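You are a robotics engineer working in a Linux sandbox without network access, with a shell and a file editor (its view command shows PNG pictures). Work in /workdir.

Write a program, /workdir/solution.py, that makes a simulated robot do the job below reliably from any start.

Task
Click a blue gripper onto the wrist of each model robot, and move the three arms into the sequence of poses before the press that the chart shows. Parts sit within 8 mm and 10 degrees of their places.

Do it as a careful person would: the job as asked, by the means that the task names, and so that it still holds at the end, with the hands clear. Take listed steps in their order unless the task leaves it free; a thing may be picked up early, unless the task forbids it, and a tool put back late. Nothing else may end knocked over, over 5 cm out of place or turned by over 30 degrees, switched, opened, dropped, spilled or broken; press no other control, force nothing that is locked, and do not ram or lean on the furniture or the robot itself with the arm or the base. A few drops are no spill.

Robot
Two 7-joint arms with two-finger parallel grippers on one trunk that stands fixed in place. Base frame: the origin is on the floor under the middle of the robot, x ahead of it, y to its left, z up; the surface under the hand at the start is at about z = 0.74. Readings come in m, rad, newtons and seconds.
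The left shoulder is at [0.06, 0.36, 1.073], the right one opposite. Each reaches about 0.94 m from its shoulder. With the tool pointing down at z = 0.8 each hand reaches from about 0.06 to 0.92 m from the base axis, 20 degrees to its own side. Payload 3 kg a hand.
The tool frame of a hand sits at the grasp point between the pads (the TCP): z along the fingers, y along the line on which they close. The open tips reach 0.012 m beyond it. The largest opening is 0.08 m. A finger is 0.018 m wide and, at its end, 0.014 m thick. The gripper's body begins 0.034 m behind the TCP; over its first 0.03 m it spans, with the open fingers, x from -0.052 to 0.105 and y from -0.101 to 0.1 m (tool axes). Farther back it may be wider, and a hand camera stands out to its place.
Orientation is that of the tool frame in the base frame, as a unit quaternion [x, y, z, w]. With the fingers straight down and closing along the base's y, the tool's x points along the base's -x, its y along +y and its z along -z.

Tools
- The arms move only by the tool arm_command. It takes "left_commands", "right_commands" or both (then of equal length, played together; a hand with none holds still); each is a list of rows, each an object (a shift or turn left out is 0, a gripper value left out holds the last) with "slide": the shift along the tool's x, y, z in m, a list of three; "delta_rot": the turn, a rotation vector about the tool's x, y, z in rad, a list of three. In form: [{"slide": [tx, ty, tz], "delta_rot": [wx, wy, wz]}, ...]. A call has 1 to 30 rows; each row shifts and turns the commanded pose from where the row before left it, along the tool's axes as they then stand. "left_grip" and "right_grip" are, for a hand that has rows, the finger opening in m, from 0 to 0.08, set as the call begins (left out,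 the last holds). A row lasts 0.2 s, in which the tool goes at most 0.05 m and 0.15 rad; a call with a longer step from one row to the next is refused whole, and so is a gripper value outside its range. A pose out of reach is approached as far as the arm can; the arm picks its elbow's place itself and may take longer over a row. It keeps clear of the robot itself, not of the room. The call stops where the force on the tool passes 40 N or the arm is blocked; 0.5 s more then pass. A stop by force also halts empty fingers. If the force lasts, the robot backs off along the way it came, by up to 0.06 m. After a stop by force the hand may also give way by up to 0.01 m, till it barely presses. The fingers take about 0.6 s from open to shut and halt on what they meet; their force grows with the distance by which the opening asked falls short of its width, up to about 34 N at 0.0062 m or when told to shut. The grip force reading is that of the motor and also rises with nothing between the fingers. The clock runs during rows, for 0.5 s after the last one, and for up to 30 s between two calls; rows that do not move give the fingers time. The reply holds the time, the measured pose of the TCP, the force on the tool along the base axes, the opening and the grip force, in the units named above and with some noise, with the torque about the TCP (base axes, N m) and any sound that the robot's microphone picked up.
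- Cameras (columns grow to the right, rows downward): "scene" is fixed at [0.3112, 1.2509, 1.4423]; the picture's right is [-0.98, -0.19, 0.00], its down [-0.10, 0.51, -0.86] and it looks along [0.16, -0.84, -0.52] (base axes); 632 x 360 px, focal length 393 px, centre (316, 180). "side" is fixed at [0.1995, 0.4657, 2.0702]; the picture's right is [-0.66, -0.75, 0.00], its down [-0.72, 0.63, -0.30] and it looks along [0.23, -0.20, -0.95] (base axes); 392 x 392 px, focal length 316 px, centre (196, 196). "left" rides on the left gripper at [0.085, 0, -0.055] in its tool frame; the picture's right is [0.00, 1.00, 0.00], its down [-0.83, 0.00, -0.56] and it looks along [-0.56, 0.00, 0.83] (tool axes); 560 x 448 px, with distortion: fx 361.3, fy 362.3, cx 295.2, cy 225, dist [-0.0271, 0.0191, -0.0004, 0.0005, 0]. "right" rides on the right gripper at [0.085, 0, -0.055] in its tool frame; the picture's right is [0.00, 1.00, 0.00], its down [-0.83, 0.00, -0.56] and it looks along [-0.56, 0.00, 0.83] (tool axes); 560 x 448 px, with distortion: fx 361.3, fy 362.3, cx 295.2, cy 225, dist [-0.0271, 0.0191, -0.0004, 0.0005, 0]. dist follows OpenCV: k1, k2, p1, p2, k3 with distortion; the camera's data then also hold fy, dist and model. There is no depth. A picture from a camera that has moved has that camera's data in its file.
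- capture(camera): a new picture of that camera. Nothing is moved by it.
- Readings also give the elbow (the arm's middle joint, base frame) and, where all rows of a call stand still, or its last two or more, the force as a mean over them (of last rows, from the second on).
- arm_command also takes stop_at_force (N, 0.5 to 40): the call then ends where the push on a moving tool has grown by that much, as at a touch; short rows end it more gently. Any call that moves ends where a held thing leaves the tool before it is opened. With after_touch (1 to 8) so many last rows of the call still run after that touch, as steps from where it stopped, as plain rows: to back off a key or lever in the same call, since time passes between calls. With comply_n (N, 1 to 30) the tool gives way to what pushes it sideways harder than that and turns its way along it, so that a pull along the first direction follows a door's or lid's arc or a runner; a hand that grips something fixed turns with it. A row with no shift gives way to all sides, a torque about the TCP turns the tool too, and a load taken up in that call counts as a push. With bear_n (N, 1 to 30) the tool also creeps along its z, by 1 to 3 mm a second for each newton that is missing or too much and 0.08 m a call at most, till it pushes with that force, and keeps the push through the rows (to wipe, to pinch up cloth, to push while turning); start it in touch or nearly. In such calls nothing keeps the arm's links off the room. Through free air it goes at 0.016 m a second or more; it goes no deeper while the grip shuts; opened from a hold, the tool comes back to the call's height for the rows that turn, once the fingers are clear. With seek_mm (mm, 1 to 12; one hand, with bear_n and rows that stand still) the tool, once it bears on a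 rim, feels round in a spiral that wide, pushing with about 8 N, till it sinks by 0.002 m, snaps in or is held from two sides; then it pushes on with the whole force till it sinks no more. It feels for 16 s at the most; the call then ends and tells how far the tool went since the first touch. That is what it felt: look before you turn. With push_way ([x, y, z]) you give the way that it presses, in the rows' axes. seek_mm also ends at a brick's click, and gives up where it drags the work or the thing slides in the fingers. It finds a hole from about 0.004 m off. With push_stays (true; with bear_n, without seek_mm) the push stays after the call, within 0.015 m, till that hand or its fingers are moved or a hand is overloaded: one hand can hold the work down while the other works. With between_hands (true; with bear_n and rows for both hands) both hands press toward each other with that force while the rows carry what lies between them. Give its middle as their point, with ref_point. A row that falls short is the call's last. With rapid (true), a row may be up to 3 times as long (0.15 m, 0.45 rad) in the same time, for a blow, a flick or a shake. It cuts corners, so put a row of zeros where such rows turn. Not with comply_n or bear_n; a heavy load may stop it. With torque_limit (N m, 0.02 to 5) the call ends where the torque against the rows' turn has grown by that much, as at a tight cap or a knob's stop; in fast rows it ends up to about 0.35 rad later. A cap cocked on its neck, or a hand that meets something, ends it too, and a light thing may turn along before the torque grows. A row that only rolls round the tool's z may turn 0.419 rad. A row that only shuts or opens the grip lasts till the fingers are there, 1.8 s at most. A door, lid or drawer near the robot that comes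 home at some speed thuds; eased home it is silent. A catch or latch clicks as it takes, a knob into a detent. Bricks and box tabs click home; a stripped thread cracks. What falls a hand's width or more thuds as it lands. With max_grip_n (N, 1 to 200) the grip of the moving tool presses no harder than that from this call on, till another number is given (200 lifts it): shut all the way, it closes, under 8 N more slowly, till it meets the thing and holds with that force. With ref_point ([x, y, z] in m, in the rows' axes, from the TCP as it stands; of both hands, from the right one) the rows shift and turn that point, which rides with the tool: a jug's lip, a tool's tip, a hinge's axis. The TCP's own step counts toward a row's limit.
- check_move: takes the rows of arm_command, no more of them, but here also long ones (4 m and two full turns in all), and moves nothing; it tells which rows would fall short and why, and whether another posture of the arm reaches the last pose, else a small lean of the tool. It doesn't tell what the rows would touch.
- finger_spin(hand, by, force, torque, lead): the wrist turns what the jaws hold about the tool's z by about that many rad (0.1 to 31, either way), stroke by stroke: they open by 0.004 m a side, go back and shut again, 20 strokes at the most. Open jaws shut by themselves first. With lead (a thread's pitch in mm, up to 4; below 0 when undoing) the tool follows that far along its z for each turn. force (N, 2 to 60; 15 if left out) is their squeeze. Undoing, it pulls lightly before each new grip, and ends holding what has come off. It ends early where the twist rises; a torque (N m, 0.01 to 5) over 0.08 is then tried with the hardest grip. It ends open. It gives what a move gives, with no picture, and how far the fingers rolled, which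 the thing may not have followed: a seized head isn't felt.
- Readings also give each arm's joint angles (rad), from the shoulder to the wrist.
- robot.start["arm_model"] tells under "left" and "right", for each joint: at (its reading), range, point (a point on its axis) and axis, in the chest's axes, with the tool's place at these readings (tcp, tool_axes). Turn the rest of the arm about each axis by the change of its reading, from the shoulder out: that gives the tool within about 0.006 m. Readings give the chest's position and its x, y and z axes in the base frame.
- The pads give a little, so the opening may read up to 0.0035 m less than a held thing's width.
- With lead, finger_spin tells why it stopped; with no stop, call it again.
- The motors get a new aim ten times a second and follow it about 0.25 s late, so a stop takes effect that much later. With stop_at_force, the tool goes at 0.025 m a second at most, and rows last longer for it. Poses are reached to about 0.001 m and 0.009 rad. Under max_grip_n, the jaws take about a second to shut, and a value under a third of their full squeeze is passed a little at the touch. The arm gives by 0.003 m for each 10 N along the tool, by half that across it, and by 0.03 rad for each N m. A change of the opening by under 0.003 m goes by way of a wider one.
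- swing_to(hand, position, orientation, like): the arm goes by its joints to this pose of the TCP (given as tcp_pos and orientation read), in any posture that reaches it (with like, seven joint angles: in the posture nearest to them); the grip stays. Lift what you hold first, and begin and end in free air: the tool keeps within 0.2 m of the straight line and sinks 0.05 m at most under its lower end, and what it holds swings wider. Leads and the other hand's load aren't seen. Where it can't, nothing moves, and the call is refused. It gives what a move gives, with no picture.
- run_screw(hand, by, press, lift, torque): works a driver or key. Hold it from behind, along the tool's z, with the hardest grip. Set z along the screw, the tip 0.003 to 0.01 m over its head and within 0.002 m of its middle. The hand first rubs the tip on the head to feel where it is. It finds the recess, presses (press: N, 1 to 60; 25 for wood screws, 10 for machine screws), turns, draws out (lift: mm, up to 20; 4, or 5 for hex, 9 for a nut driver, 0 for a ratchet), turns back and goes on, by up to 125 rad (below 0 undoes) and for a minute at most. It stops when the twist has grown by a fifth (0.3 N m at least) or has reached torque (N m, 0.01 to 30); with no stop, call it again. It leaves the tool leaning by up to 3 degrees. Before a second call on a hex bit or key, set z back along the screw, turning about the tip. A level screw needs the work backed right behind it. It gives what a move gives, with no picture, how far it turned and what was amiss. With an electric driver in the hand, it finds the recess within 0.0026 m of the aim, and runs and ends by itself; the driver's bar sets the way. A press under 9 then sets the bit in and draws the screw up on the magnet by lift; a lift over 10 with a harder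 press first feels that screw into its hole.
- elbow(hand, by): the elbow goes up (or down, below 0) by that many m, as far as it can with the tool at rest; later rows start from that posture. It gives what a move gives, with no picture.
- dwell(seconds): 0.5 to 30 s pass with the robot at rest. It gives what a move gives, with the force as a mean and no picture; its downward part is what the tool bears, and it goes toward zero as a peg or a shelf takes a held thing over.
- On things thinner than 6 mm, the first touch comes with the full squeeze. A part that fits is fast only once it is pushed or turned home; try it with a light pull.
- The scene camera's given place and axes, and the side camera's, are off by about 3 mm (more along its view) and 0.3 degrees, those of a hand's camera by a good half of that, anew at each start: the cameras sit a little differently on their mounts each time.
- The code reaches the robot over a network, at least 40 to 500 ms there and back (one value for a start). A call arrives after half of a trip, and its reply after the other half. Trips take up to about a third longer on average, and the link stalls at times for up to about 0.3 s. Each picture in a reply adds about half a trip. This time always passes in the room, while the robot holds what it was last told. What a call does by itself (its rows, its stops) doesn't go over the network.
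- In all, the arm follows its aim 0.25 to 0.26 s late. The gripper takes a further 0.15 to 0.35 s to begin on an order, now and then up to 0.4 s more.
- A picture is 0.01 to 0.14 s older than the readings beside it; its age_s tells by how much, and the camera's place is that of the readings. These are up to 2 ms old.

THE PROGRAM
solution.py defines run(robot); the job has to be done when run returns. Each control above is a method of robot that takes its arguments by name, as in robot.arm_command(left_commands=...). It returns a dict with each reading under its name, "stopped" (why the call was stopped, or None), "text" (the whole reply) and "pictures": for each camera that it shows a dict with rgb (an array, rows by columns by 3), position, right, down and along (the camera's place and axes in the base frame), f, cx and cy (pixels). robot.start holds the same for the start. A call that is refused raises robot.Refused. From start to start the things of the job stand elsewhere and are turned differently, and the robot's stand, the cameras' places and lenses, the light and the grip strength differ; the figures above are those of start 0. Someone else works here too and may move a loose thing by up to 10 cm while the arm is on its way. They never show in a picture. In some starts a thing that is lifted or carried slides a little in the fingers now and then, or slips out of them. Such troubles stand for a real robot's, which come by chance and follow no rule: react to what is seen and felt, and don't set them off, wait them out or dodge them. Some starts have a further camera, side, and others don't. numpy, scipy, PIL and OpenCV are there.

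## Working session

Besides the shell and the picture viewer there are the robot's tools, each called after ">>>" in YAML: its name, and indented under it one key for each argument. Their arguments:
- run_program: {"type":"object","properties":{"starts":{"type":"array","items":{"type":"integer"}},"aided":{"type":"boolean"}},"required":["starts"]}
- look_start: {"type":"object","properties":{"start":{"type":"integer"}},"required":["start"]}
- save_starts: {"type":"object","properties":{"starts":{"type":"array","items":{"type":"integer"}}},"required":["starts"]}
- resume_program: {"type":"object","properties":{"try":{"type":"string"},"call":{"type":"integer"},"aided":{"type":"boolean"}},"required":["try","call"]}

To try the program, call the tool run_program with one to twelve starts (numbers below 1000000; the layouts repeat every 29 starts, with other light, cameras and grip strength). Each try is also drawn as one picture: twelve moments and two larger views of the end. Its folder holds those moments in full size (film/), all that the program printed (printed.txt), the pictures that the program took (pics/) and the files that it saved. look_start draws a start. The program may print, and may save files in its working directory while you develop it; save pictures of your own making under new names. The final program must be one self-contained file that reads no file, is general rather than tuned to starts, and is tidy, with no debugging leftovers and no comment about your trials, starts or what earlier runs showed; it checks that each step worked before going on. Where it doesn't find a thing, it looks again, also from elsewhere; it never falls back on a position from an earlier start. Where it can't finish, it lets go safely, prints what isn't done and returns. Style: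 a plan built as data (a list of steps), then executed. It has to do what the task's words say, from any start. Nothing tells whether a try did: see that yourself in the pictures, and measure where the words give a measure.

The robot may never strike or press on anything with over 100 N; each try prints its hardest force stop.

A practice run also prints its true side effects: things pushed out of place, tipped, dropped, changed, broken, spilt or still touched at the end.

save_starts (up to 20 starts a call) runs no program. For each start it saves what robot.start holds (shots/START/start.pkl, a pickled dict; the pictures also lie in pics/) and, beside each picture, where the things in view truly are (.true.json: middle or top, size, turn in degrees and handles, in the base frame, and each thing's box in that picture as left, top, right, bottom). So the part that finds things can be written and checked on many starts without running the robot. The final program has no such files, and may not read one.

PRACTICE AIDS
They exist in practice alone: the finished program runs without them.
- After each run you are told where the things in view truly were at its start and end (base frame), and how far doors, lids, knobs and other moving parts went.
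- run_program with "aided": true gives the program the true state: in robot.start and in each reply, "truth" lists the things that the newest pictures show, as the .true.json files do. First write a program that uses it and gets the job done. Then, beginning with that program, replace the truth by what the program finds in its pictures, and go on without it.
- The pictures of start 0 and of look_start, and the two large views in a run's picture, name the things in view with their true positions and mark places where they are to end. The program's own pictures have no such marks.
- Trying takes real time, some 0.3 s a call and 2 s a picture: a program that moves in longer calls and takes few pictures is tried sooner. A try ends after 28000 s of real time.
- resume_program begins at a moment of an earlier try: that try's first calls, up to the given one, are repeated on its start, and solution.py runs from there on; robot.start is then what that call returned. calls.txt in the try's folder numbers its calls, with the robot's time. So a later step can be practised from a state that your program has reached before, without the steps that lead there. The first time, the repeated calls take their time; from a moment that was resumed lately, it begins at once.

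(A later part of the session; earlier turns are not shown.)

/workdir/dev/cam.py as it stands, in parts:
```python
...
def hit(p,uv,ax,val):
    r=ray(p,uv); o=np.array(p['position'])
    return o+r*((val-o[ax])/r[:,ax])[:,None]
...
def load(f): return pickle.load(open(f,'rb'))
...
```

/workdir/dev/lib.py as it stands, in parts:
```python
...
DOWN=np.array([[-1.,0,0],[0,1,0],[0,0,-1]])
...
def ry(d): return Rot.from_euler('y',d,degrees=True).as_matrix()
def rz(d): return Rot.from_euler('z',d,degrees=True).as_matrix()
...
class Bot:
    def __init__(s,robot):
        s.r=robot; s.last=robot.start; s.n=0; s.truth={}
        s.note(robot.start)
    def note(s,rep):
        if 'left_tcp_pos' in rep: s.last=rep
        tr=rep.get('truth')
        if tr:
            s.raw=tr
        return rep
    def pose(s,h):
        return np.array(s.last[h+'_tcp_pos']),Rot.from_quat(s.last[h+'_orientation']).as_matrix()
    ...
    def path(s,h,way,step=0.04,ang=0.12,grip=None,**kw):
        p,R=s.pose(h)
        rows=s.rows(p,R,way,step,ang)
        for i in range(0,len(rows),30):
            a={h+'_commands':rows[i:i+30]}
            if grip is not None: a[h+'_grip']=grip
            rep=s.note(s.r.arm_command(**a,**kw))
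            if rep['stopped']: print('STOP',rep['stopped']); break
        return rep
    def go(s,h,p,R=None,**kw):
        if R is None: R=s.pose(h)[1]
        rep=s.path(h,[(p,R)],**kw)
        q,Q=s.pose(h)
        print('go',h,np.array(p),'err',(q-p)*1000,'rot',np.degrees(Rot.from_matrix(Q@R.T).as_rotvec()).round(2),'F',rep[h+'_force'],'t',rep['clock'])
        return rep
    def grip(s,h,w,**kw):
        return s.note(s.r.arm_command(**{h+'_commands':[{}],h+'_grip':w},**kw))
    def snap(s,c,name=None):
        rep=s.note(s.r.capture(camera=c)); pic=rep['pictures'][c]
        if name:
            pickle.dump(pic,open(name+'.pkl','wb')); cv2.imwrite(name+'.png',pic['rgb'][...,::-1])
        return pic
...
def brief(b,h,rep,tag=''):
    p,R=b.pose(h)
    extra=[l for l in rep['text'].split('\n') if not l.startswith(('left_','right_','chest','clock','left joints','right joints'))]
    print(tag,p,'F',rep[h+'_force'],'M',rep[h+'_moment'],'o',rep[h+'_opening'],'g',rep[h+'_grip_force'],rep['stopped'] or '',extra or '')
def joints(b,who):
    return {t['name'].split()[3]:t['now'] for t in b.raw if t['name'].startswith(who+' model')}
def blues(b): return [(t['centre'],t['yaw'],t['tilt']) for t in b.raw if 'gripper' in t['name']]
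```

View /workdir/v/a.png

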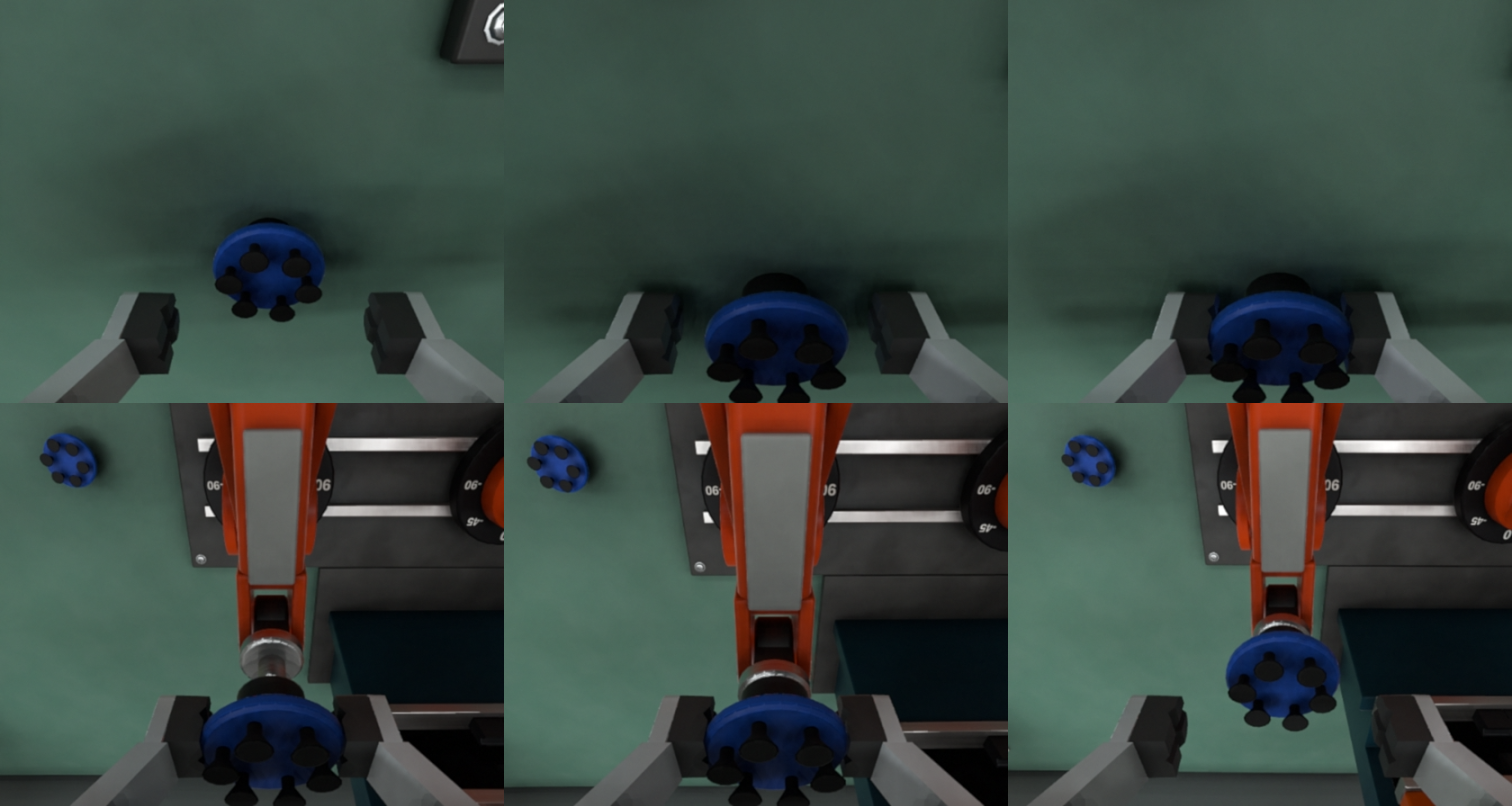

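```bash
cd /workdir; python3 - <<'E'
s=open('dev/lib.py').read()
s=s.replace("        s.note(robot.start)\n","        s.note(robot.start); s.aim={h:s.pose(h) for h in('left','right')}\n")
s=s.replace("""        p,R=s.pose(h)
        rows=s.rows(p,R,way,step,ang)
""","""        p,R=s.aim[h]
        rows=s.rows(p,R,way,step,ang); s.aim[h]=(np.array(way[-1][0],float),way[-1][1])
""")
s=s.replace("if rep['stopped']: print('STOP',rep['stopped']); break","if rep['stopped']: print('STOP',rep['stopped']); s.aim[h]=s.pose(h); break")
s=s.replace("        if R is None: R=s.pose(h)[1]","        if R is None: R=s.aim[h][1]")
s+='''
def dirv(a): return np.array([np.sin(np.radians(a)),0,np.cos(np.radians(a))])
def chain(base,q):
    T=rz(q[0]); S=np.array([base[0],base[1],0.838])
    E=S+T@dirv(q[1])*0.12; W=E+T@dirv(q[1]+q[2])*0.105
    return S,E,W,T
'''
open('dev/lib.py','w').write(s)
E
cat > solution.py <<'E'
import sys; sys.path.insert(0,'/workdir/dev')
from lib import *
def run(robot):
    b=Bot(robot); h='right'
    base=(0.45,0.015)
    S,E,W,T=chain(base,(0,-45,135))
    def st(tag):
        rep=b.note(robot.dwell(seconds=0.6)); brief(b,h,rep,tag)
    def tr(): b.snap(h); print('   truth',joints(b,'right'),blues(b)[-1:])
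    # wrist with a vertical hand, pivot grasp
    r=0.04
    b.go(h,W+dirv(0)*r,DOWN,step=0.015)
    brief(b,h,b.grip(h,0.0,max_grip_n=10),'shut'); st('held')
    for a in range(10,71,10):
        rep=b.path(h,[(W+dirv(a)*r,DOWN)],step=0.004); brief(b,h,rep,f'w{a}')
    tr()
    brief(b,h,b.grip(h,0.06),'open'); st('free'); tr()
    b.snap(h,'w70')
    b.go(h,W+dirv(70)*r+[0,0,0.06],DOWN)
    # forearm, rigid
    def fa(e):
        return E+dirv(e-45)*0.062, ry(e-135)@DOWN
    b.go(h,fa(135)[0]+[0,0,0.06],DOWN,grip=0.05)
    b.go(h,*fa(135),step=0.015)
    brief(b,h,b.grip(h,0.0,max_grip_n=200),'shut'); st('held')
    for e in range(130,104,-5):
        rep=b.path(h,[fa(e)],step=0.004); brief(b,h,rep,f'e{e}')
    tr()
    brief(b,h,b.grip(h,0.05),'open'); st('free'); tr()
E
```

```text
(no output)
```

>>> resume_program:
  try: "runs/006_start0"
  call: 38
  aided: true

```text
start 0: the program ran to its end; ended at 65 s after 30 calls; force stops 0; side effects: none; picture: runs/007_start0/film.png
truly, at the start (base frame, m): blue model gripper middle [0.298, -0.175, 0.753], turned 158.0 degrees; blue model gripper middle [0.435, -0.143, 0.753], turned 18.0 degrees; blue model gripper middle [0.602, -0.107, 0.753], turned 20.0 degrees; middle model robot wrist middle [0.47, 0.215, 0.932], turned to -90.0 degrees (shut -90.0, open 90.0); right model robot wrist middle [0.47, 0.015, 0.932], turned to -90.0 degrees (shut -90.0, open 90.0); middle model robot forearm middle [0.395, 0.215, 0.923], turned to 135.0 degrees (shut 45.0, open 135.0); right model robot forearm middle [0.395, 0.015, 0.923], turned to 135.0 degrees (shut 45.0, open 135.0); middle model robot upper arm middle [0.421, 0.215, 0.867], turned to -45.0 degrees (shut -45.0, open 45.0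); left model robot wrist middle [0.47, 0.415, 0.932], turned to -90.0 degrees (shut -90.0, open 90.0); brown sample box lid flap middle [0.44, -0.393, 0.741], turned to 0.0 degrees (shut 90.0, open 0.0); right model robot upper arm middle [0.421, 0.015, 0.867], turned to -45.0 degrees (shut -45.0, open 45.0); left model robot forearm middle [0.395, 0.415, 0.923], turned to 135.0 degrees (shut 45.0, open 135.0); brown sample box lid middle [0.44, -0.492, 0.741], turned to 0.0 degrees (shut 90.0, open 0.0); brown sample box right lid wing middle [0.534, -0.489, 0.741], turned to 0.0 degrees (shut 90.0, open 0.0); middle model robot turret middle [0.447, 0.215, 0.8], turned to -0.0 degrees (shut -90.0, open 90.0); brown sample box left lid wing middle [0.346, -0.489, 0.741], turned to 0.0 degrees (shut 90.0, open 0.0)
truly, at the end (base frame, m): blue model gripper middle [0.298, -0.175, 0.753], turned 158.0 degrees; blue model gripper middle [0.435, -0.143, 0.753], turned 18.0 degrees; blue model gripper middle [0.481, 0.015, 1.005], turned 22.0 degrees; right model robot forearm middle [0.392, 0.015, 0.938], turned to 105.0 degrees (shut 45.0, open 135.0); right model robot upper arm middle [0.422, 0.015, 0.867], turned to -44.7 degrees (shut -45.0, open 45.0); right model robot turret middle [0.447, 0.015, 0.8], turned to 0.1 degrees (shut -90.0, open 90.0); middle model robot forearm middle [0.395, 0.215, 0.923], turned to 135.0 degrees (shut 45.0, open 135.0); middle model robot wrist middle [0.47, 0.215, 0.932], turned to -90.0 degrees (shut -90.0, open 90.0); middle model robot upper arm middle [0.421, 0.215, 0.867], turned to -45.0 degrees (shut -45.0, open 45.0); middle model robot turret middle [0.447, 0.215, 0.8], turned to -0.0 degrees (shut -90.0, open 90.0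); left model robot wrist middle [0.47, 0.415, 0.932], turned to -90.0 degrees (shut -90.0, open 90.0); left model robot forearm middle [0.395, 0.415, 0.923], turned to 135.0 degrees (shut 45.0, open 135.0); left model robot upper arm middle [0.421, 0.415, 0.867], turned to -45.0 degrees (shut -45.0, open 45.0); left model robot turret middle [0.447, 0.415, 0.8], turned to -0.0 degrees (shut -90.0, open 90.0)
truly, parts that move: middle model robot wrist turns from -90 (shut) to 90 (open) degrees: -90 at the start, -90 to -90 on the way, -90 at the end; right model robot wrist turns from -90 (shut) to 90 (open) degrees: -90 at the start, -90 to -21.7 on the way, -21.7 at the end; middle model robot forearm turns from 45 (shut) to 135 (open) degrees: 135 at the start, 135 to 135 on the way, 135 at the end; right model robot forearm turns from 45 (shut) to 135 (open) degrees: 135 at the start, 105 to 135 on the way, 105 at the end; middle model robot upper arm turns from -45 (shut) to 45 (open) degrees: -45 at the start, -45 to -45 on the way, -45 at the end; left model robot wrist turns from -90 (shut) to 90 (open) degrees: -90 at the start, -90 to -90 on the way, -90 at the end; brown sample box lid flap turns from 90 (shut) to 0 (open) degrees: 0 at the start, 0 to 0 on the way, 0 at the end; right model robot upper arm turns from -45 (shut) to 45 (open) degrees: -45 at the start, -45 to -44.5 on the way, -44.7 at the end
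F [-0.5, 0.7, 0.1] M [0.04, 0.01, 0.01] o 0.0385 g 8.1  
w10 [0.476 0.015 0.962] F [-2.1, -1.6, 1.6] M [-0.09, 0.02, 0.04] o 0.0387 g 7.8  
w20 [0.4832 0.0148 0.9603] F [-1.5, -1.1, 3.6] M [-0.21, 0.07, 0.05] o 0.0388 g 8.5  
w30 [0.489  0.0147 0.9578] F [0.9, -0.9, 3.0] M [-0.09, 0.04, 0.13] o 0.0388 g 8.6  
w40 [0.4956 0.0144 0.953 ] F [-0.2, -1.1, 2.5] M [-0.08, 0.01, 0.09] o 0.0387 g 8.0  
w50 [0.5    0.0148 0.9478] F [0.4, -3.3, 3.1] M [-0.09, 0.05, 0.12] o 0.0387 g 7.8  ['heard: click']
w60 [0.5038 0.0149 0.9427] F [-0.1, -2.2, 2.0] M [-0.02, 0.09, 0.11] o 0.0385 g 7.7  
w70 [0.5068 0.0148 0.9361] F [1.5, -2.7, 1.8] M [-0.04, 0.06, 0.12] o 0.0385 g 8.2  
   truth {'wrist': -23.4, 'upper': -45.0, 'forearm': 135.0, 'turret': -0.2} [([0.505, 0.015, 0.938], 37.0, 67)]
open [0.5068 0.0149 0.936 ] F [-0.3, 0.3, -0.4] M [0.01, 0.02, 0.01] o 0.0604 g 0.1  
free [0.5069 0.0148 0.936 ] F [-0.1, 1.0, 0.3] M [0.02, -0.01, 0.0] o 0.0604 g 0.0  
   truth {'wrist': -23.3, 'upper': -45.0, 'forearm': 135.0, 'turret': -0.2} [([0.505, 0.015, 0.938], 38.0, 67)]
go right [0.5077 0.015  0.9965] err [-0.6349 -1.4    -1.8336] rot [0.23 0.34 0.  ] F [-0.9, -0.6, -0.6] t 47.3
go right [0.4271 0.015  0.9829] err [-2.2472  0.6    -0.9528] rot [0.   0.11 0.23] F [0.2, -0.4, 0.6] t 49.0
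go right [0.4271 0.015  0.9229] err [-2.4472  0.1    -1.7528] rot [-0.11  0.11  0.23] F [0.3, 0.7, 1.4] t 51.9
shut [0.4247 0.0152 0.9211] F [-0.2, 0.2, 0.6] M [-0.05, -0.02, -0.01] o 0.0229 g 34.1  
held [0.4247 0.0151 0.9211] F [-1.4, 0.0, 0.2] M [-0.06, -0.02, -0.03] o 0.0229 g 33.9  
e130 [0.425  0.015  0.9255] F [-1.1, -0.5, -2.6] M [-0.04, 0.02, 0.0] o 0.0229 g 33.5  
e125 [0.4244 0.0149 0.9313] F [1.2, 1.4, -3.7] M [-0.35, -0.11, 0.02] o 0.0229 g 34.0  
e120 [0.424  0.0149 0.9368] F [0.8, 1.2, -3.9] M [-0.25, -0.15, 0.02] o 0.0229 g 34.4  
e115 [0.4218 0.015  0.9412] F [0.9, -1.1, -1.6] M [-0.02, -0.13, 0.03] o 0.0229 g 33.8  
e110 [0.4203 0.015  0.9461] F [-0.7, -3.9, -2.4] M [-0.04, -0.07, -0.08] o 0.0229 g 33.7  
e105 [0.4184 0.0149 0.9512] F [3.7, 0.9, -5.1] M [-0.06, -0.27, 0.01] o 0.0229 g 34.2  
   truth {'forearm': 105.0, 'wrist': -21.9, 'upper': -44.7, 'turret': 0.1} [([0.481, 0.015, 1.005], 22.0, 38)]
open [0.4183 0.015  0.9512] F [-0.5, -0.3, -0.6] M [0.02, 0.01, -0.02] o 0.0499 g 0.0  
free [0.4183 0.015  0.9512] F [0.0, -0.1, 0.0] M [0.0, 0.01, -0.03] o 0.0499 g 0.1  
   truth {'forearm': 105.0, 'wrist': -21.7, 'upper': -44.7, 'turret': 0.1} [([0.481, 0.015, 1.005], 22.0, 39)]
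```

```bash
cd /workdir; python3 - <<'E'
import json,numpy as np
out=[]
for s in range(29):
    T=json.load(open(f'shots/{s}/pics/000_scene.true.json'))['things']
    B=np.array([t['pivot'] for t in T if 'middle model robot upper' in t['name']][0])
    lid=[t['centre'] for t in T if t['name']=='brown sample box lid']
    out.append((s,(np.array(lid[0])-B)[:2].round(3).tolist() if lid else None))
    g=np.array([t['centre'] for t in T if 'gripper' in t['name']])-B
    print(s,out[-1][1],g[:,:2].round(2).tolist())
E
cat > solution.py <<'E'
import sys; sys.path.insert(0,'/workdir/dev')
from lib import *
def run(robot):
    b=Bot(robot); h='right'
    base=(0.45,0.015)
    def tr(): b.snap(h); print('   truth',joints(b,'right'),blues(b)[-1:])
    p,R=b.pose(h)
    rows=b.rows(p,R,[([0.5,-0.25,1.0],DOWN),([0.5,-0.25,0.95],rz(30)@ry(-42)@DOWN),([0.5674,-0.127,0.818],rz(30)@ry(-42)@DOWN)],0.1,1)
    rep=robot.check_move(right_commands=rows); print({k:v for k,v in rep.items() if k not in('truth',)})
    rep=robot.check_move(right_commands=b.rows(p,R,[([0.5,-0.25,1.0],DOWN),([0.95,-0.25,1.0],DOWN)],0.2,1)); print({k:v for k,v in rep.items() if k not in('truth',)})
    rep=robot.check_move(right_commands=rows[:2]); print({k:v for k,v in rep.items() if k not in('truth',)})
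    def disc(q,rel):
        S,E,W,T=chain(base,q); a=q[1]+q[2]+q[3]
        return W+T@dirv(a)*0.039, T@ry(a+rel)@DOWN
    def stroke(f,q0,q1,rel,n=9):
        p,R=f(q0,rel)
        b.path(h,[(p-R[:,2]*0.05,R)],grip=0.06); b.go(h,p,R,step=0.01)
        brief(b,h,b.grip(h,0.0,max_grip_n=200),'shut')
        way=[f(np.array(q0)+(np.array(q1)-q0)*t,rel) for t in np.linspace(0,1,n+1)[1:]]
        for k in range(0,n,3): brief(b,h,b.path(h,way[k:k+3],step=0.008,ang=0.05),'mv')
        tr(); brief(b,h,b.grip(h,0.06),'open'); tr()
        p,R=way[-1]; b.path(h,[(p-R[:,2]*0.05,R)])
    stroke(disc,(0,-45,135,-90),(0,-45,90,0),-22)
    stroke(disc,(0,-45,90,0),(0,-45,49,85),-67)
    tr()
E
```

```text
0 [-0.01, -0.707] [[-0.15, -0.39], [-0.02, -0.36], [0.15, -0.32]]
1 None [[0.13, -0.22], [-0.12, -0.3], [0.13, -0.4]]
2 None [[-0.15, -0.26], [-0.12, -0.44], [-0.02, -0.32]]
3 None [[0.1, -0.33], [-0.15, -0.24], [-0.04, -0.43]]
4 None [[-0.14, -0.34], [0.13, -0.32], [0.06, -0.41]]
5 [-0.01, -0.707] [[-0.11, -0.42], [0.21, -0.36], [0.03, -0.36]]
6 None [[0.26, -0.24], [0.2, -0.39], [-0.06, -0.33]]
7 [-0.01, -0.707] [[-0.07, -0.38], [0.11, -0.47], [-0.15, -0.38]]
8 None [[-0.13, -0.16], [-0.12, -0.43], [0.01, -0.35]]
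9 None [[-0.15, -0.36], [0.14, -0.35], [0.04, -0.4]]
10 None [[-0.15, -0.36], [0.01, -0.33], [-0.13, -0.25]]
11 None [[0.16, -0.3], [-0.12, -0.4], [0.16, -0.39]]
12 None [[0.16, -0.32], [0.01, -0.33], [-0.11, -0.37]]
13 None [[-0.14, -0.45], [0.18, -0.41], [-0.02, -0.35]]
14 None [[-0.1, -0.36], [-0.13, -0.28], [-0.14, -0.46]]
15 None [[-0.01, -0.36], [0.16, -0.43], [0.23, -0.29]]
16 None [[0.04, -0.36], [-0.16, -0.29], [-0.04, -0.41]]
17 None [[-0.06, -0.34], [-0.15, -0.42], [0.07, -0.33]]
18 None [[0.12, -0.32], [0.01, -0.47], [-0.02, -0.4]]
19 None [[-0.08, -0.4], [-0.15, -0.29], [0.04, -0.4]]
20 None [[0.13, -0.28], [-0.11, -0.34], [-0.15, -0.2]]
21 [-0.01, -0.707] [[-0.05, -0.43], [-0.04, -0.32], [0.18, -0.4]]
22 None [[-0.15, -0.28], [0.26, -0.24], [-0.05, -0.42]]
23 None [[-0.15, -0.4], [0.05, -0.44], [-0.09, -0.31]]
24 None [[0.13, -0.46], [-0.13, -0.4], [-0.02, -0.33]]
25 None [[-0.16, -0.35], [0.01, -0.38], [0.2, -0.2]]
26 None [[0.16, -0.33], [0.12, -0.46], [0.15, -0.2]]
27 None [[-0.09, -0.42], [0.19, -0.29], [-0.05, -0.31]]
28 None [[-0.13, -0.34], [0.21, -0.34], [0.06, -0.41]]
```

>>> resume_program:
  try: "runs/006_start0"
  call: 38
  aided: true

```text
start 0: the program ran to its end; ended at 58 s after 24 calls; force stops 0; side effects: none; picture: runs/008_start0/film.png
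truly, at the start (base frame, m): blue model gripper middle [0.298, -0.175, 0.753], turned 158.0 degrees; blue model gripper middle [0.435, -0.143, 0.753], turned 18.0 degrees; blue model gripper middle [0.602, -0.107, 0.753], turned 20.0 degrees; middle model robot wrist middle [0.47, 0.215, 0.932], turned to -90.0 degrees (shut -90.0, open 90.0); right model robot wrist middle [0.47, 0.015, 0.932], turned to -90.0 degrees (shut -90.0, open 90.0); middle model robot forearm middle [0.395, 0.215, 0.923], turned to 135.0 degrees (shut 45.0, open 135.0); right model robot forearm middle [0.395, 0.015, 0.923], turned to 135.0 degrees (shut 45.0, open 135.0); middle model robot upper arm middle [0.421, 0.215, 0.867], turned to -45.0 degrees (shut -45.0, open 45.0); left model robot wrist middle [0.47, 0.415, 0.932], turned to -90.0 degrees (shut -90.0, open 90.0); brown sample box lid flap middle [0.44, -0.393, 0.741], turned to 0.0 degrees (shut 90.0, open 0.0); right model robot upper arm middle [0.421, 0.015, 0.867], turned to -45.0 degrees (shut -45.0, open 45.0); left model robot forearm middle [0.395, 0.415, 0.923], turned to 135.0 degrees (shut 45.0, open 135.0); brown sample box lid middle [0.44, -0.492, 0.741], turned to 0.0 degrees (shut 90.0, open 0.0); brown sample box right lid wing middle [0.534, -0.489, 0.741], turned to 0.0 degrees (shut 90.0, open 0.0); middle model robot turret middle [0.447, 0.215, 0.8], turned to -0.0 degrees (shut -90.0, open 90.0); brown sample box left lid wing middle [0.346, -0.489, 0.741], turned to 0.0 degrees (shut 90.0, open 0.0)
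truly, at the end (base frame, m): blue model gripper middle [0.298, -0.175, 0.753], turned 158.0 degrees; blue model gripper middle [0.435, -0.143, 0.753], turned 18.0 degrees; blue model gripper middle [0.403, 0.015, 1.028], turned 90.0 degrees; right model robot wrist middle [0.374, 0.016, 1.028], turned to 90.0 degrees (shut -90.0, open 90.0); right model robot forearm middle [0.365, 0.016, 0.953], turned to 45.0 degrees (shut 45.0, open 135.0); right model robot upper arm middle [0.421, 0.015, 0.867], turned to -45.0 degrees (shut -45.0, open 45.0); middle model robot wrist middle [0.47, 0.215, 0.932], turned to -90.0 degrees (shut -90.0, open 90.0); middle model robot forearm middle [0.395, 0.215, 0.923], turned to 135.0 degrees (shut 45.0, open 135.0); right model robot turret middle [0.447, 0.015, 0.8], turned to -0.5 degrees (shut -90.0, open 90.0); middle model robot upper arm middle [0.421, 0.215, 0.867], turned to -45.0 degrees (shut -45.0, open 45.0); middle model robot turret middle [0.447, 0.215, 0.8], turned to -0.0 degrees (shut -90.0, open 90.0); left model robot wrist middle [0.47, 0.415, 0.932], turned to -90.0 degrees (shut -90.0, open 90.0); left model robot forearm middle [0.395, 0.415, 0.923], turned to 135.0 degrees (shut 45.0, open 135.0)
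truly, parts that move: middle model robot wrist turns from -90 (shut) to 90 (open) degrees: -90 at the start, -90 to -90 on the way, -90 at the end; right model robot wrist turns from -90 (shut) to 90 (open) degrees: -90 at the start, -90 to 90 on the way, 90 at the end; middle model robot forearm turns from 45 (shut) to 135 (open) degrees: 135 at the start, 135 to 135 on the way, 135 at the end; right model robot forearm turns from 45 (shut) to 135 (open) degrees: 135 at the start, 45 to 135 on the way, 45 at the end; middle model robot upper arm turns from -45 (shut) to 45 (open) degrees: -45 at the start, -45 to -45 on the way, -45 at the end; left model robot wrist turns from -90 (shut) to 90 (open) degrees: -90 at the start, -90 to -90 on the way, -90 at the end; brown sample box lid flap turns from 90 (shut) to 0 (open) degrees: 0 at the start, 0 to 0 on the way, 0 at the end; right model robot upper arm turns from -45 (shut) to 45 (open) degrees: -45 at the start, -45 to -45 on the way, -45 at the end
{'stopped': None, 'text': 'every row is in reach', 'every row is in reach': '', 'pictures': {}}
{'stopped': None, 'text': 'right hand would fall short: row 5 (row 5: the arm is stretched; short by 0.103 m and 0.0 rad; no clear posture reaches the last pose from here)', 'right hand would fall short': 'row 5 (row 5: the arm is stretched; short by 0.103 m and 0.0 rad; no clear posture reaches the last pose from here)', 'pictures': {}}
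{'stopped': None, 'text': 'every row is in reach', 'every row is in reach': '', 'pictures': {}}
go right [0.4701 0.015  0.9619] err [-1.5472 -0.4    -1.8528] rot [0.05 0.21 0.36] F [0.5, 0.6, 0.4] t 34.6
shut [0.4685 0.0148 0.9599] F [0.6, 0.1, 0.7] M [-0.08, 0.01, 0.03] o 0.0386 g 34.3  
mv [0.4743 0.0148 0.9863] F [-0.5, -1.1, -0.5] M [-0.03, 0.03, 0.03] o 0.0386 g 34.1  
mv [0.4736 0.0147 1.0079] F [-1.9, 0.7, -1.3] M [-0.01, 0.03, -0.02] o 0.0386 g 33.7  ['heard: click']
mv [0.4659 0.015  1.0233] F [-0.6, 1.4, 0.1] M [0.06, 0.05, -0.02] o 0.0386 g 34.2  ['heard: click, click']
   truth {'wrist': -0.8, 'forearm': 90.8, 'upper': -45.0, 'turret': 0.0} [([0.467, 0.015, 1.023], 27.0, 45)]
open [0.4658 0.0149 1.0233] F [-1.3, -0.2, -0.1] M [-0.03, -0.01, -0.01] o 0.0602 g 0.1  
   truth {'wrist': 0.3, 'forearm': 90.8, 'upper': -45.0, 'turret': 0.0} [([0.468, 0.015, 1.023], 27.0, 46)]
go right [0.467  0.015  1.0247] err [-1.9706 -0.8    -0.1762] rot [ 0.13  0.32 -0.09] F [-0.9, 0.1, 0.0] t 47.9
shut [0.4647 0.0147 1.0242] F [-0.4, 3.0, 1.0] M [0.05, 0.02, -0.03] o 0.038 g 33.8  
mv [0.4515 0.0149 1.0322] F [1.2, 1.0, 3.1] M [-0.03, 0.06, 0.04] o 0.038 g 33.7  
mv [0.4327 0.0151 1.0343] F [1.6, -0.4, 5.0] M [-0.04, 0.16, 0.07] o 0.038 g 33.8  ['heard: click']
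mv [0.4089 0.0152 1.0282] F [-0.3, -0.4, 2.5] M [0.04, 0.06, 0.1] o 0.038 g 33.9  ['heard: click']
   truth {'wrist': 89.4, 'forearm': 48.8, 'upper': -45.0, 'turret': -0.6} [([0.41, 0.015, 1.026], 99.0, 93)]
open [0.4093 0.0146 1.0275] F [0.1, 0.0, 0.2] M [0.01, -0.02, 0.02] o 0.0599 g 0.0  ['heard: click']
   truth {'wrist': 90.0, 'forearm': 45.0, 'upper': -45.0, 'turret': -0.5} [([0.403, 0.015, 1.028], 90.0, 90)]
   truth {'wrist': 90.0, 'forearm': 45.0, 'upper': -45.0, 'turret': -0.5} [([0.403, 0.015, 1.028], 90.0, 90)]
```

```bash
cd /workdir; cut -c1-900 $(ls -d runs/*| tail -1)/printed.txt | head -8
```

```text
{'stopped': None, 'text': 'every row is in reach', 'every row is in reach': '', 'pictures': {}}
{'stopped': None, 'text': 'right hand would fall short: row 5 (row 5: the arm is stretched; short by 0.103 m and 0.0 rad; no clear posture reaches the last pose from here)', 'right hand would fall short': 'row 5 (row 5: the arm is stretched; short by 0.103 m and 0.0 rad; no clear posture reaches the last pose from here)', 'pictures': {}}
{'stopped': None, 'text': 'every row is in reach', 'every row is in reach': '', 'pictures': {}}
go right [0.4701 0.015  0.9619] err [-1.5472 -0.4    -1.8528] rot [0.05 0.21 0.36] F [0.5, 0.6, 0.4] t 34.6
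shut [0.4685 0.0148 0.9599] F [0.6, 0.1, 0.7] M [-0.08, 0.01, 0.03] o 0.0386 g 34.3  
mv [0.4743 0.0148 0.9863] F [-0.5, -1.1, -0.5] M [-0.03, 0.03, 0.03] o 0.0386 g 34.1  
mv [0.4736 0.0147 1.0079] F [-1.9, 0.7, -1.3] M [-0.01, 0.03, -0.02] o 0.0386 g 33.7  ['heard: click']
mv [0.4659 0.015  1.0233] F [-0.6, 1.4, 0.1] M [0.06, 0.05, -0.02] o 0.0386 g 34.2  ['heard: click, click']
```

```bash
cd /workdir; cat > solution.py <<'E'
import sys; sys.path.insert(0,'/workdir/dev')
from lib import *
def run(robot):
    b=Bot(robot); h='right'
    print(b.last['right_joint angles'])
    R=rz(30)@ry(-42)@DOWN
    rows=b.rows(*b.pose(h),[([0.5674,-0.127,0.818],R)])
    print(robot.check_move(right_commands=rows)['text'])
    rep=b.go('right',[0.5674,-0.127,0.818],R)
    print([l for l in rep['text'].split('\n') if not l.startswith(('left_','chest'))])
    rep=b.note(robot.dwell(seconds=1)); print(rep['right_tcp_pos'],rep['right_joint angles'])
E
```

```text
(no output)
```

>>> resume_program:
  try: "runs/005_start0"
  call: 2

```text
start 0: the program ran to its end; ended at 6 s after 3 calls; force stops 0; side effects: none; picture: runs/009_start0/film.png
truly, at the start (base frame, m): blue model gripper middle [0.298, -0.175, 0.753], turned 158.0 degrees; blue model gripper middle [0.435, -0.143, 0.753], turned 18.0 degrees; blue model gripper middle [0.602, -0.107, 0.753], turned 20.0 degrees; middle model robot wrist middle [0.47, 0.215, 0.932], turned to -90.0 degrees (shut -90.0, open 90.0); right model robot wrist middle [0.47, 0.015, 0.932], turned to -90.0 degrees (shut -90.0, open 90.0); middle model robot forearm middle [0.395, 0.215, 0.923], turned to 135.0 degrees (shut 45.0, open 135.0); right model robot forearm middle [0.395, 0.015, 0.923], turned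 to 135.0 degrees (shut 45.0, open 135.0); middle model robot upper arm middle [0.421, 0.215, 0.867], turned to -45.0 degrees (shut -45.0, open 45.0); left model robot wrist middle [0.47, 0.415, 0.932], turned to -90.0 degrees (shut -90.0, open 90.0); brown sample box lid flap middle [0.44, -0.393, 0.741], turned to 0.0 degrees (shut 90.0, open 0.0); right model robot upper arm middle [0.421, 0.015, 0.867], turned to -45.0 degrees (shut -45.0, open 45.0); left model robot forearm middle [0.395, 0.415, 0.923], turned to 135.0 degrees (shut 45.0, open 135.0); brown sample box lid middle [0.44, -0.492, 0.741], turned to 0.0 degrees (shut 90.0, open 0.0); brown sample box right lid wing middle [0.534, -0.489, 0.741], turned to 0.0 degrees (shut 90.0, open 0.0); middle model robot turret middle [0.447, 0.215, 0.8], turned to -0.0 degrees (shut -90.0, open 90.0); brown sample box left lid wing middle [0.346, -0.489, 0.741], turned to 0.0 degrees (shut 90.0, open 0.0)
truly, at the end (base frame, m): blue model gripper middle [0.298, -0.175, 0.753], turned 158.0 degrees; blue model gripper middle [0.602, -0.107, 0.753], turned 20.0 degrees; right model robot wrist middle [0.47, 0.015, 0.932], turned to -90.0 degrees (shut -90.0, open 90.0); right model robot turret middle [0.447, 0.015, 0.8], turned to -0.0 degrees (shut -90.0, open 90.0); right model robot upper arm middle [0.421, 0.015, 0.867], turned to -45.0 degrees (shut -45.0, open 45.0); right model robot forearm middle [0.395, 0.015, 0.923], turned to 135.0 degrees (shut 45.0, open 135.0); brown sample box lid flap middle [0.44, -0.393, 0.741], turned to 0.0 degrees (shut 90.0, open 0.0); middle model robot wrist middle [0.47, 0.215, 0.932], turned to -90.0 degrees (shut -90.0, open 90.0); brown sample box right lid wing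 middle [0.534, -0.489, 0.741], turned to 0.0 degrees (shut 90.0, open 0.0); middle model robot forearm middle [0.395, 0.215, 0.923], turned to 135.0 degrees (shut 45.0, open 135.0); brown sample box lid middle [0.44, -0.492, 0.741], turned to 0.0 degrees (shut 90.0, open 0.0); middle model robot upper arm middle [0.421, 0.215, 0.867], turned to -45.0 degrees (shut -45.0, open 45.0); left model robot wrist middle [0.47, 0.415, 0.932], turned to -90.0 degrees (shut -90.0, open 90.0); brown sample box left lid wing middle [0.346, -0.489, 0.741], turned to 0.0 degrees (shut 90.0, open 0.0); middle model robot turret middle [0.447, 0.215, 0.8], turned to -0.0 degrees (shut -90.0, open 90.0); left model robot forearm middle [0.395, 0.415, 0.923], turned to 135.0 degrees (shut 45.0, open 135.0)
truly, parts that move: middle model robot wrist turns from -90 (shut) to 90 (open) degrees: -90 at the start, -90 to -90 on the way, -90 at the end; right model robot wrist turns from -90 (shut) to 90 (open) degrees: -90 at the start, -90 to -90 on the way, -90 at the end; middle model robot forearm turns from 45 (shut) to 135 (open) degrees: 135 at the start, 135 to 135 on the way, 135 at the end; right model robot forearm turns from 45 (shut) to 135 (open) degrees: 135 at the start, 135 to 135 on the way, 135 at the end; middle model robot upper arm turns from -45 (shut) to 45 (open) degrees: -45 at the start, -45 to -45 on the way, -45 at the end; left model robot wrist turns from -90 (shut) to 90 (open) degrees: -90 at the start, -90 to -90 on the way, -90 at the end; brown sample box lid flap turns from 90 (shut) to 0 (open) degrees: 0 at the start, 0 to 0 on the way, 0 at the end; right model robot upper arm turns from -45 (shut) to 45 (open) degrees: -45 at the start, -45 to -45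 on the way, -45 at the end
[1.628, -0.436, -1.365, 2.885, 0.431, -0.4, -0.859]
right hand would fall short: row 4, 5 (row 4: joint 1, 6 at its end (1 is at the shoulder); short by 0.038 m and 0.017 rad; another posture of the arm reaches the last pose)
go right [ 0.5674 -0.127   0.818 ] err [-26.8 -47.5  54.2] rot [-0.16  0.47  0.16] F [-0.1, -0.2, -0.4] t 4.8
['clock: 4.8', 'right_tcp_pos: [0.5406, -0.1745, 0.8722]', 'right_orientation: [-0.243, 0.903, 0.093, 0.342]', 'right_force: [-0.1, -0.2, -0.4]', 'right_moment: [0.01, -0.03, 0.01]', 'right_opening: 0.0799', 'right_grip_force: 0.0', 'right_joint angles: [2.873, -0.415, -2.543, 2.674, 0.033, -0.581, -0.354]', 'right_elbow: [0.2534, -0.3647, 1.3325]', 'right hand out of reach, approached as far as the arm can: row 4 (row 4: joint 1, 6 at its end (1 is at the shoulder); short by 0.038 m and 0.017 rad)', "right joints allow a turn about the tool's z of: [2.443, -3.142]"]
[0.5406, -0.1747, 0.8722] [2.873, -0.415, -2.543, 2.674, 0.033, -0.581, -0.354]
```

```bash
cd /workdir; python3 - <<'E'
import sys; sys.path.insert(0,'dev')
from cam import *
st=load('shots/0/start.pkl'); p=st['pictures']['right']; l=st['pictures']['left']
o=np.array([0.45,0.215,0])
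print('box chart foot',hit(p,[(215,231),(0,232),(228,319)],2,0.74)-o)
print('table far edge',hit(p,[(300,341)],2,0.74)-o, hit(l,[(100,260)],2,0.74)-o)
al=load('runs/003_start0/all.pkl'); print('near edge',hit(al,[((1400-952)/1.7,97/1.7)],2,0.74)-o)
f=load('runs/005_start0/fing0.pkl'); print('box',hit(f,[(559-496/1.2,447-393/1.2),(559-545/1.2,447-337/1.2)],2,0.74)-o)
E
cat > solution.py <<'E'
import sys; sys.path.insert(0,'/workdir/dev')
from lib import *
def run(robot):
    b=Bot(robot); log=[]
    B=[t['pivot'] for t in b.raw if 'middle model robot upper' in t['name']][0]; B=np.array([B[0],B[1],0])
    _note=b.note
    def note(rep):
        if 'left_tcp_pos' in rep: log.append({k:v for k,v in rep.items() if k.startswith(('left_','right_'))})
        return _note(rep)
    b.note=note; log.append({k:v for k,v in robot.start.items() if k.startswith(('left_','right_'))})
    pics={'B':B,'model':robot.start['arm_model']}
    def snap(h,n): pics[n]=b.snap(h); pics[n]['truth']=b.raw; pics[n]['tool']=b.pose(h)
    b.path('right',[([0.42,-0.2,1.2],ry(15)@DOWN)]); snap('right','ov_r')
    b.path('left',[([0.42,0.32,1.22],ry(15)@DOWN)]); snap('left','ov_l')
    b.path('right',[([0.35,-0.5,1.15],DOWN)])
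    for i,(dy,yaw) in enumerate([(0.3,-70),(0.1,0),(0.1,70)]):
        b.path('left',[(B+[0,dy,1.1],rz(yaw)@DOWN)]); snap('left',f'l{i}')
    b.path('left',[(B+[0.03,0.42,1.15],ry(-25)@DOWN)]); snap('left','chart')
    b.path('left',[([0.35,0.62,1.15],DOWN)])
    for i,(dy,yaw) in enumerate([(-0.3,0),(-0.3,80),(-0.25,160)]):
        b.path('right',[(B+[0,dy,1.1],rz(yaw)@DOWN)]); snap('right',f'r{i}')
    pics['log']=log
    pickle.dump(pics,open('survey.pkl','wb'))
E
```

```text
box chart foot [[ 0.2396 -0.6386  0.74  ]
 [ 0.2417 -0.9645  0.74  ]
 [ 0.4325 -0.6394  0.74  ]]
table far edge [[ 0.4935 -0.5096  0.74  ]] [[ 0.4957 -0.4085  0.74  ]]
near edge [[-0.2085 -0.0377  0.74  ]]
box [[ 0.0515 -0.5872  0.74  ]
 [ 0.1106 -0.6528  0.74  ]]
```

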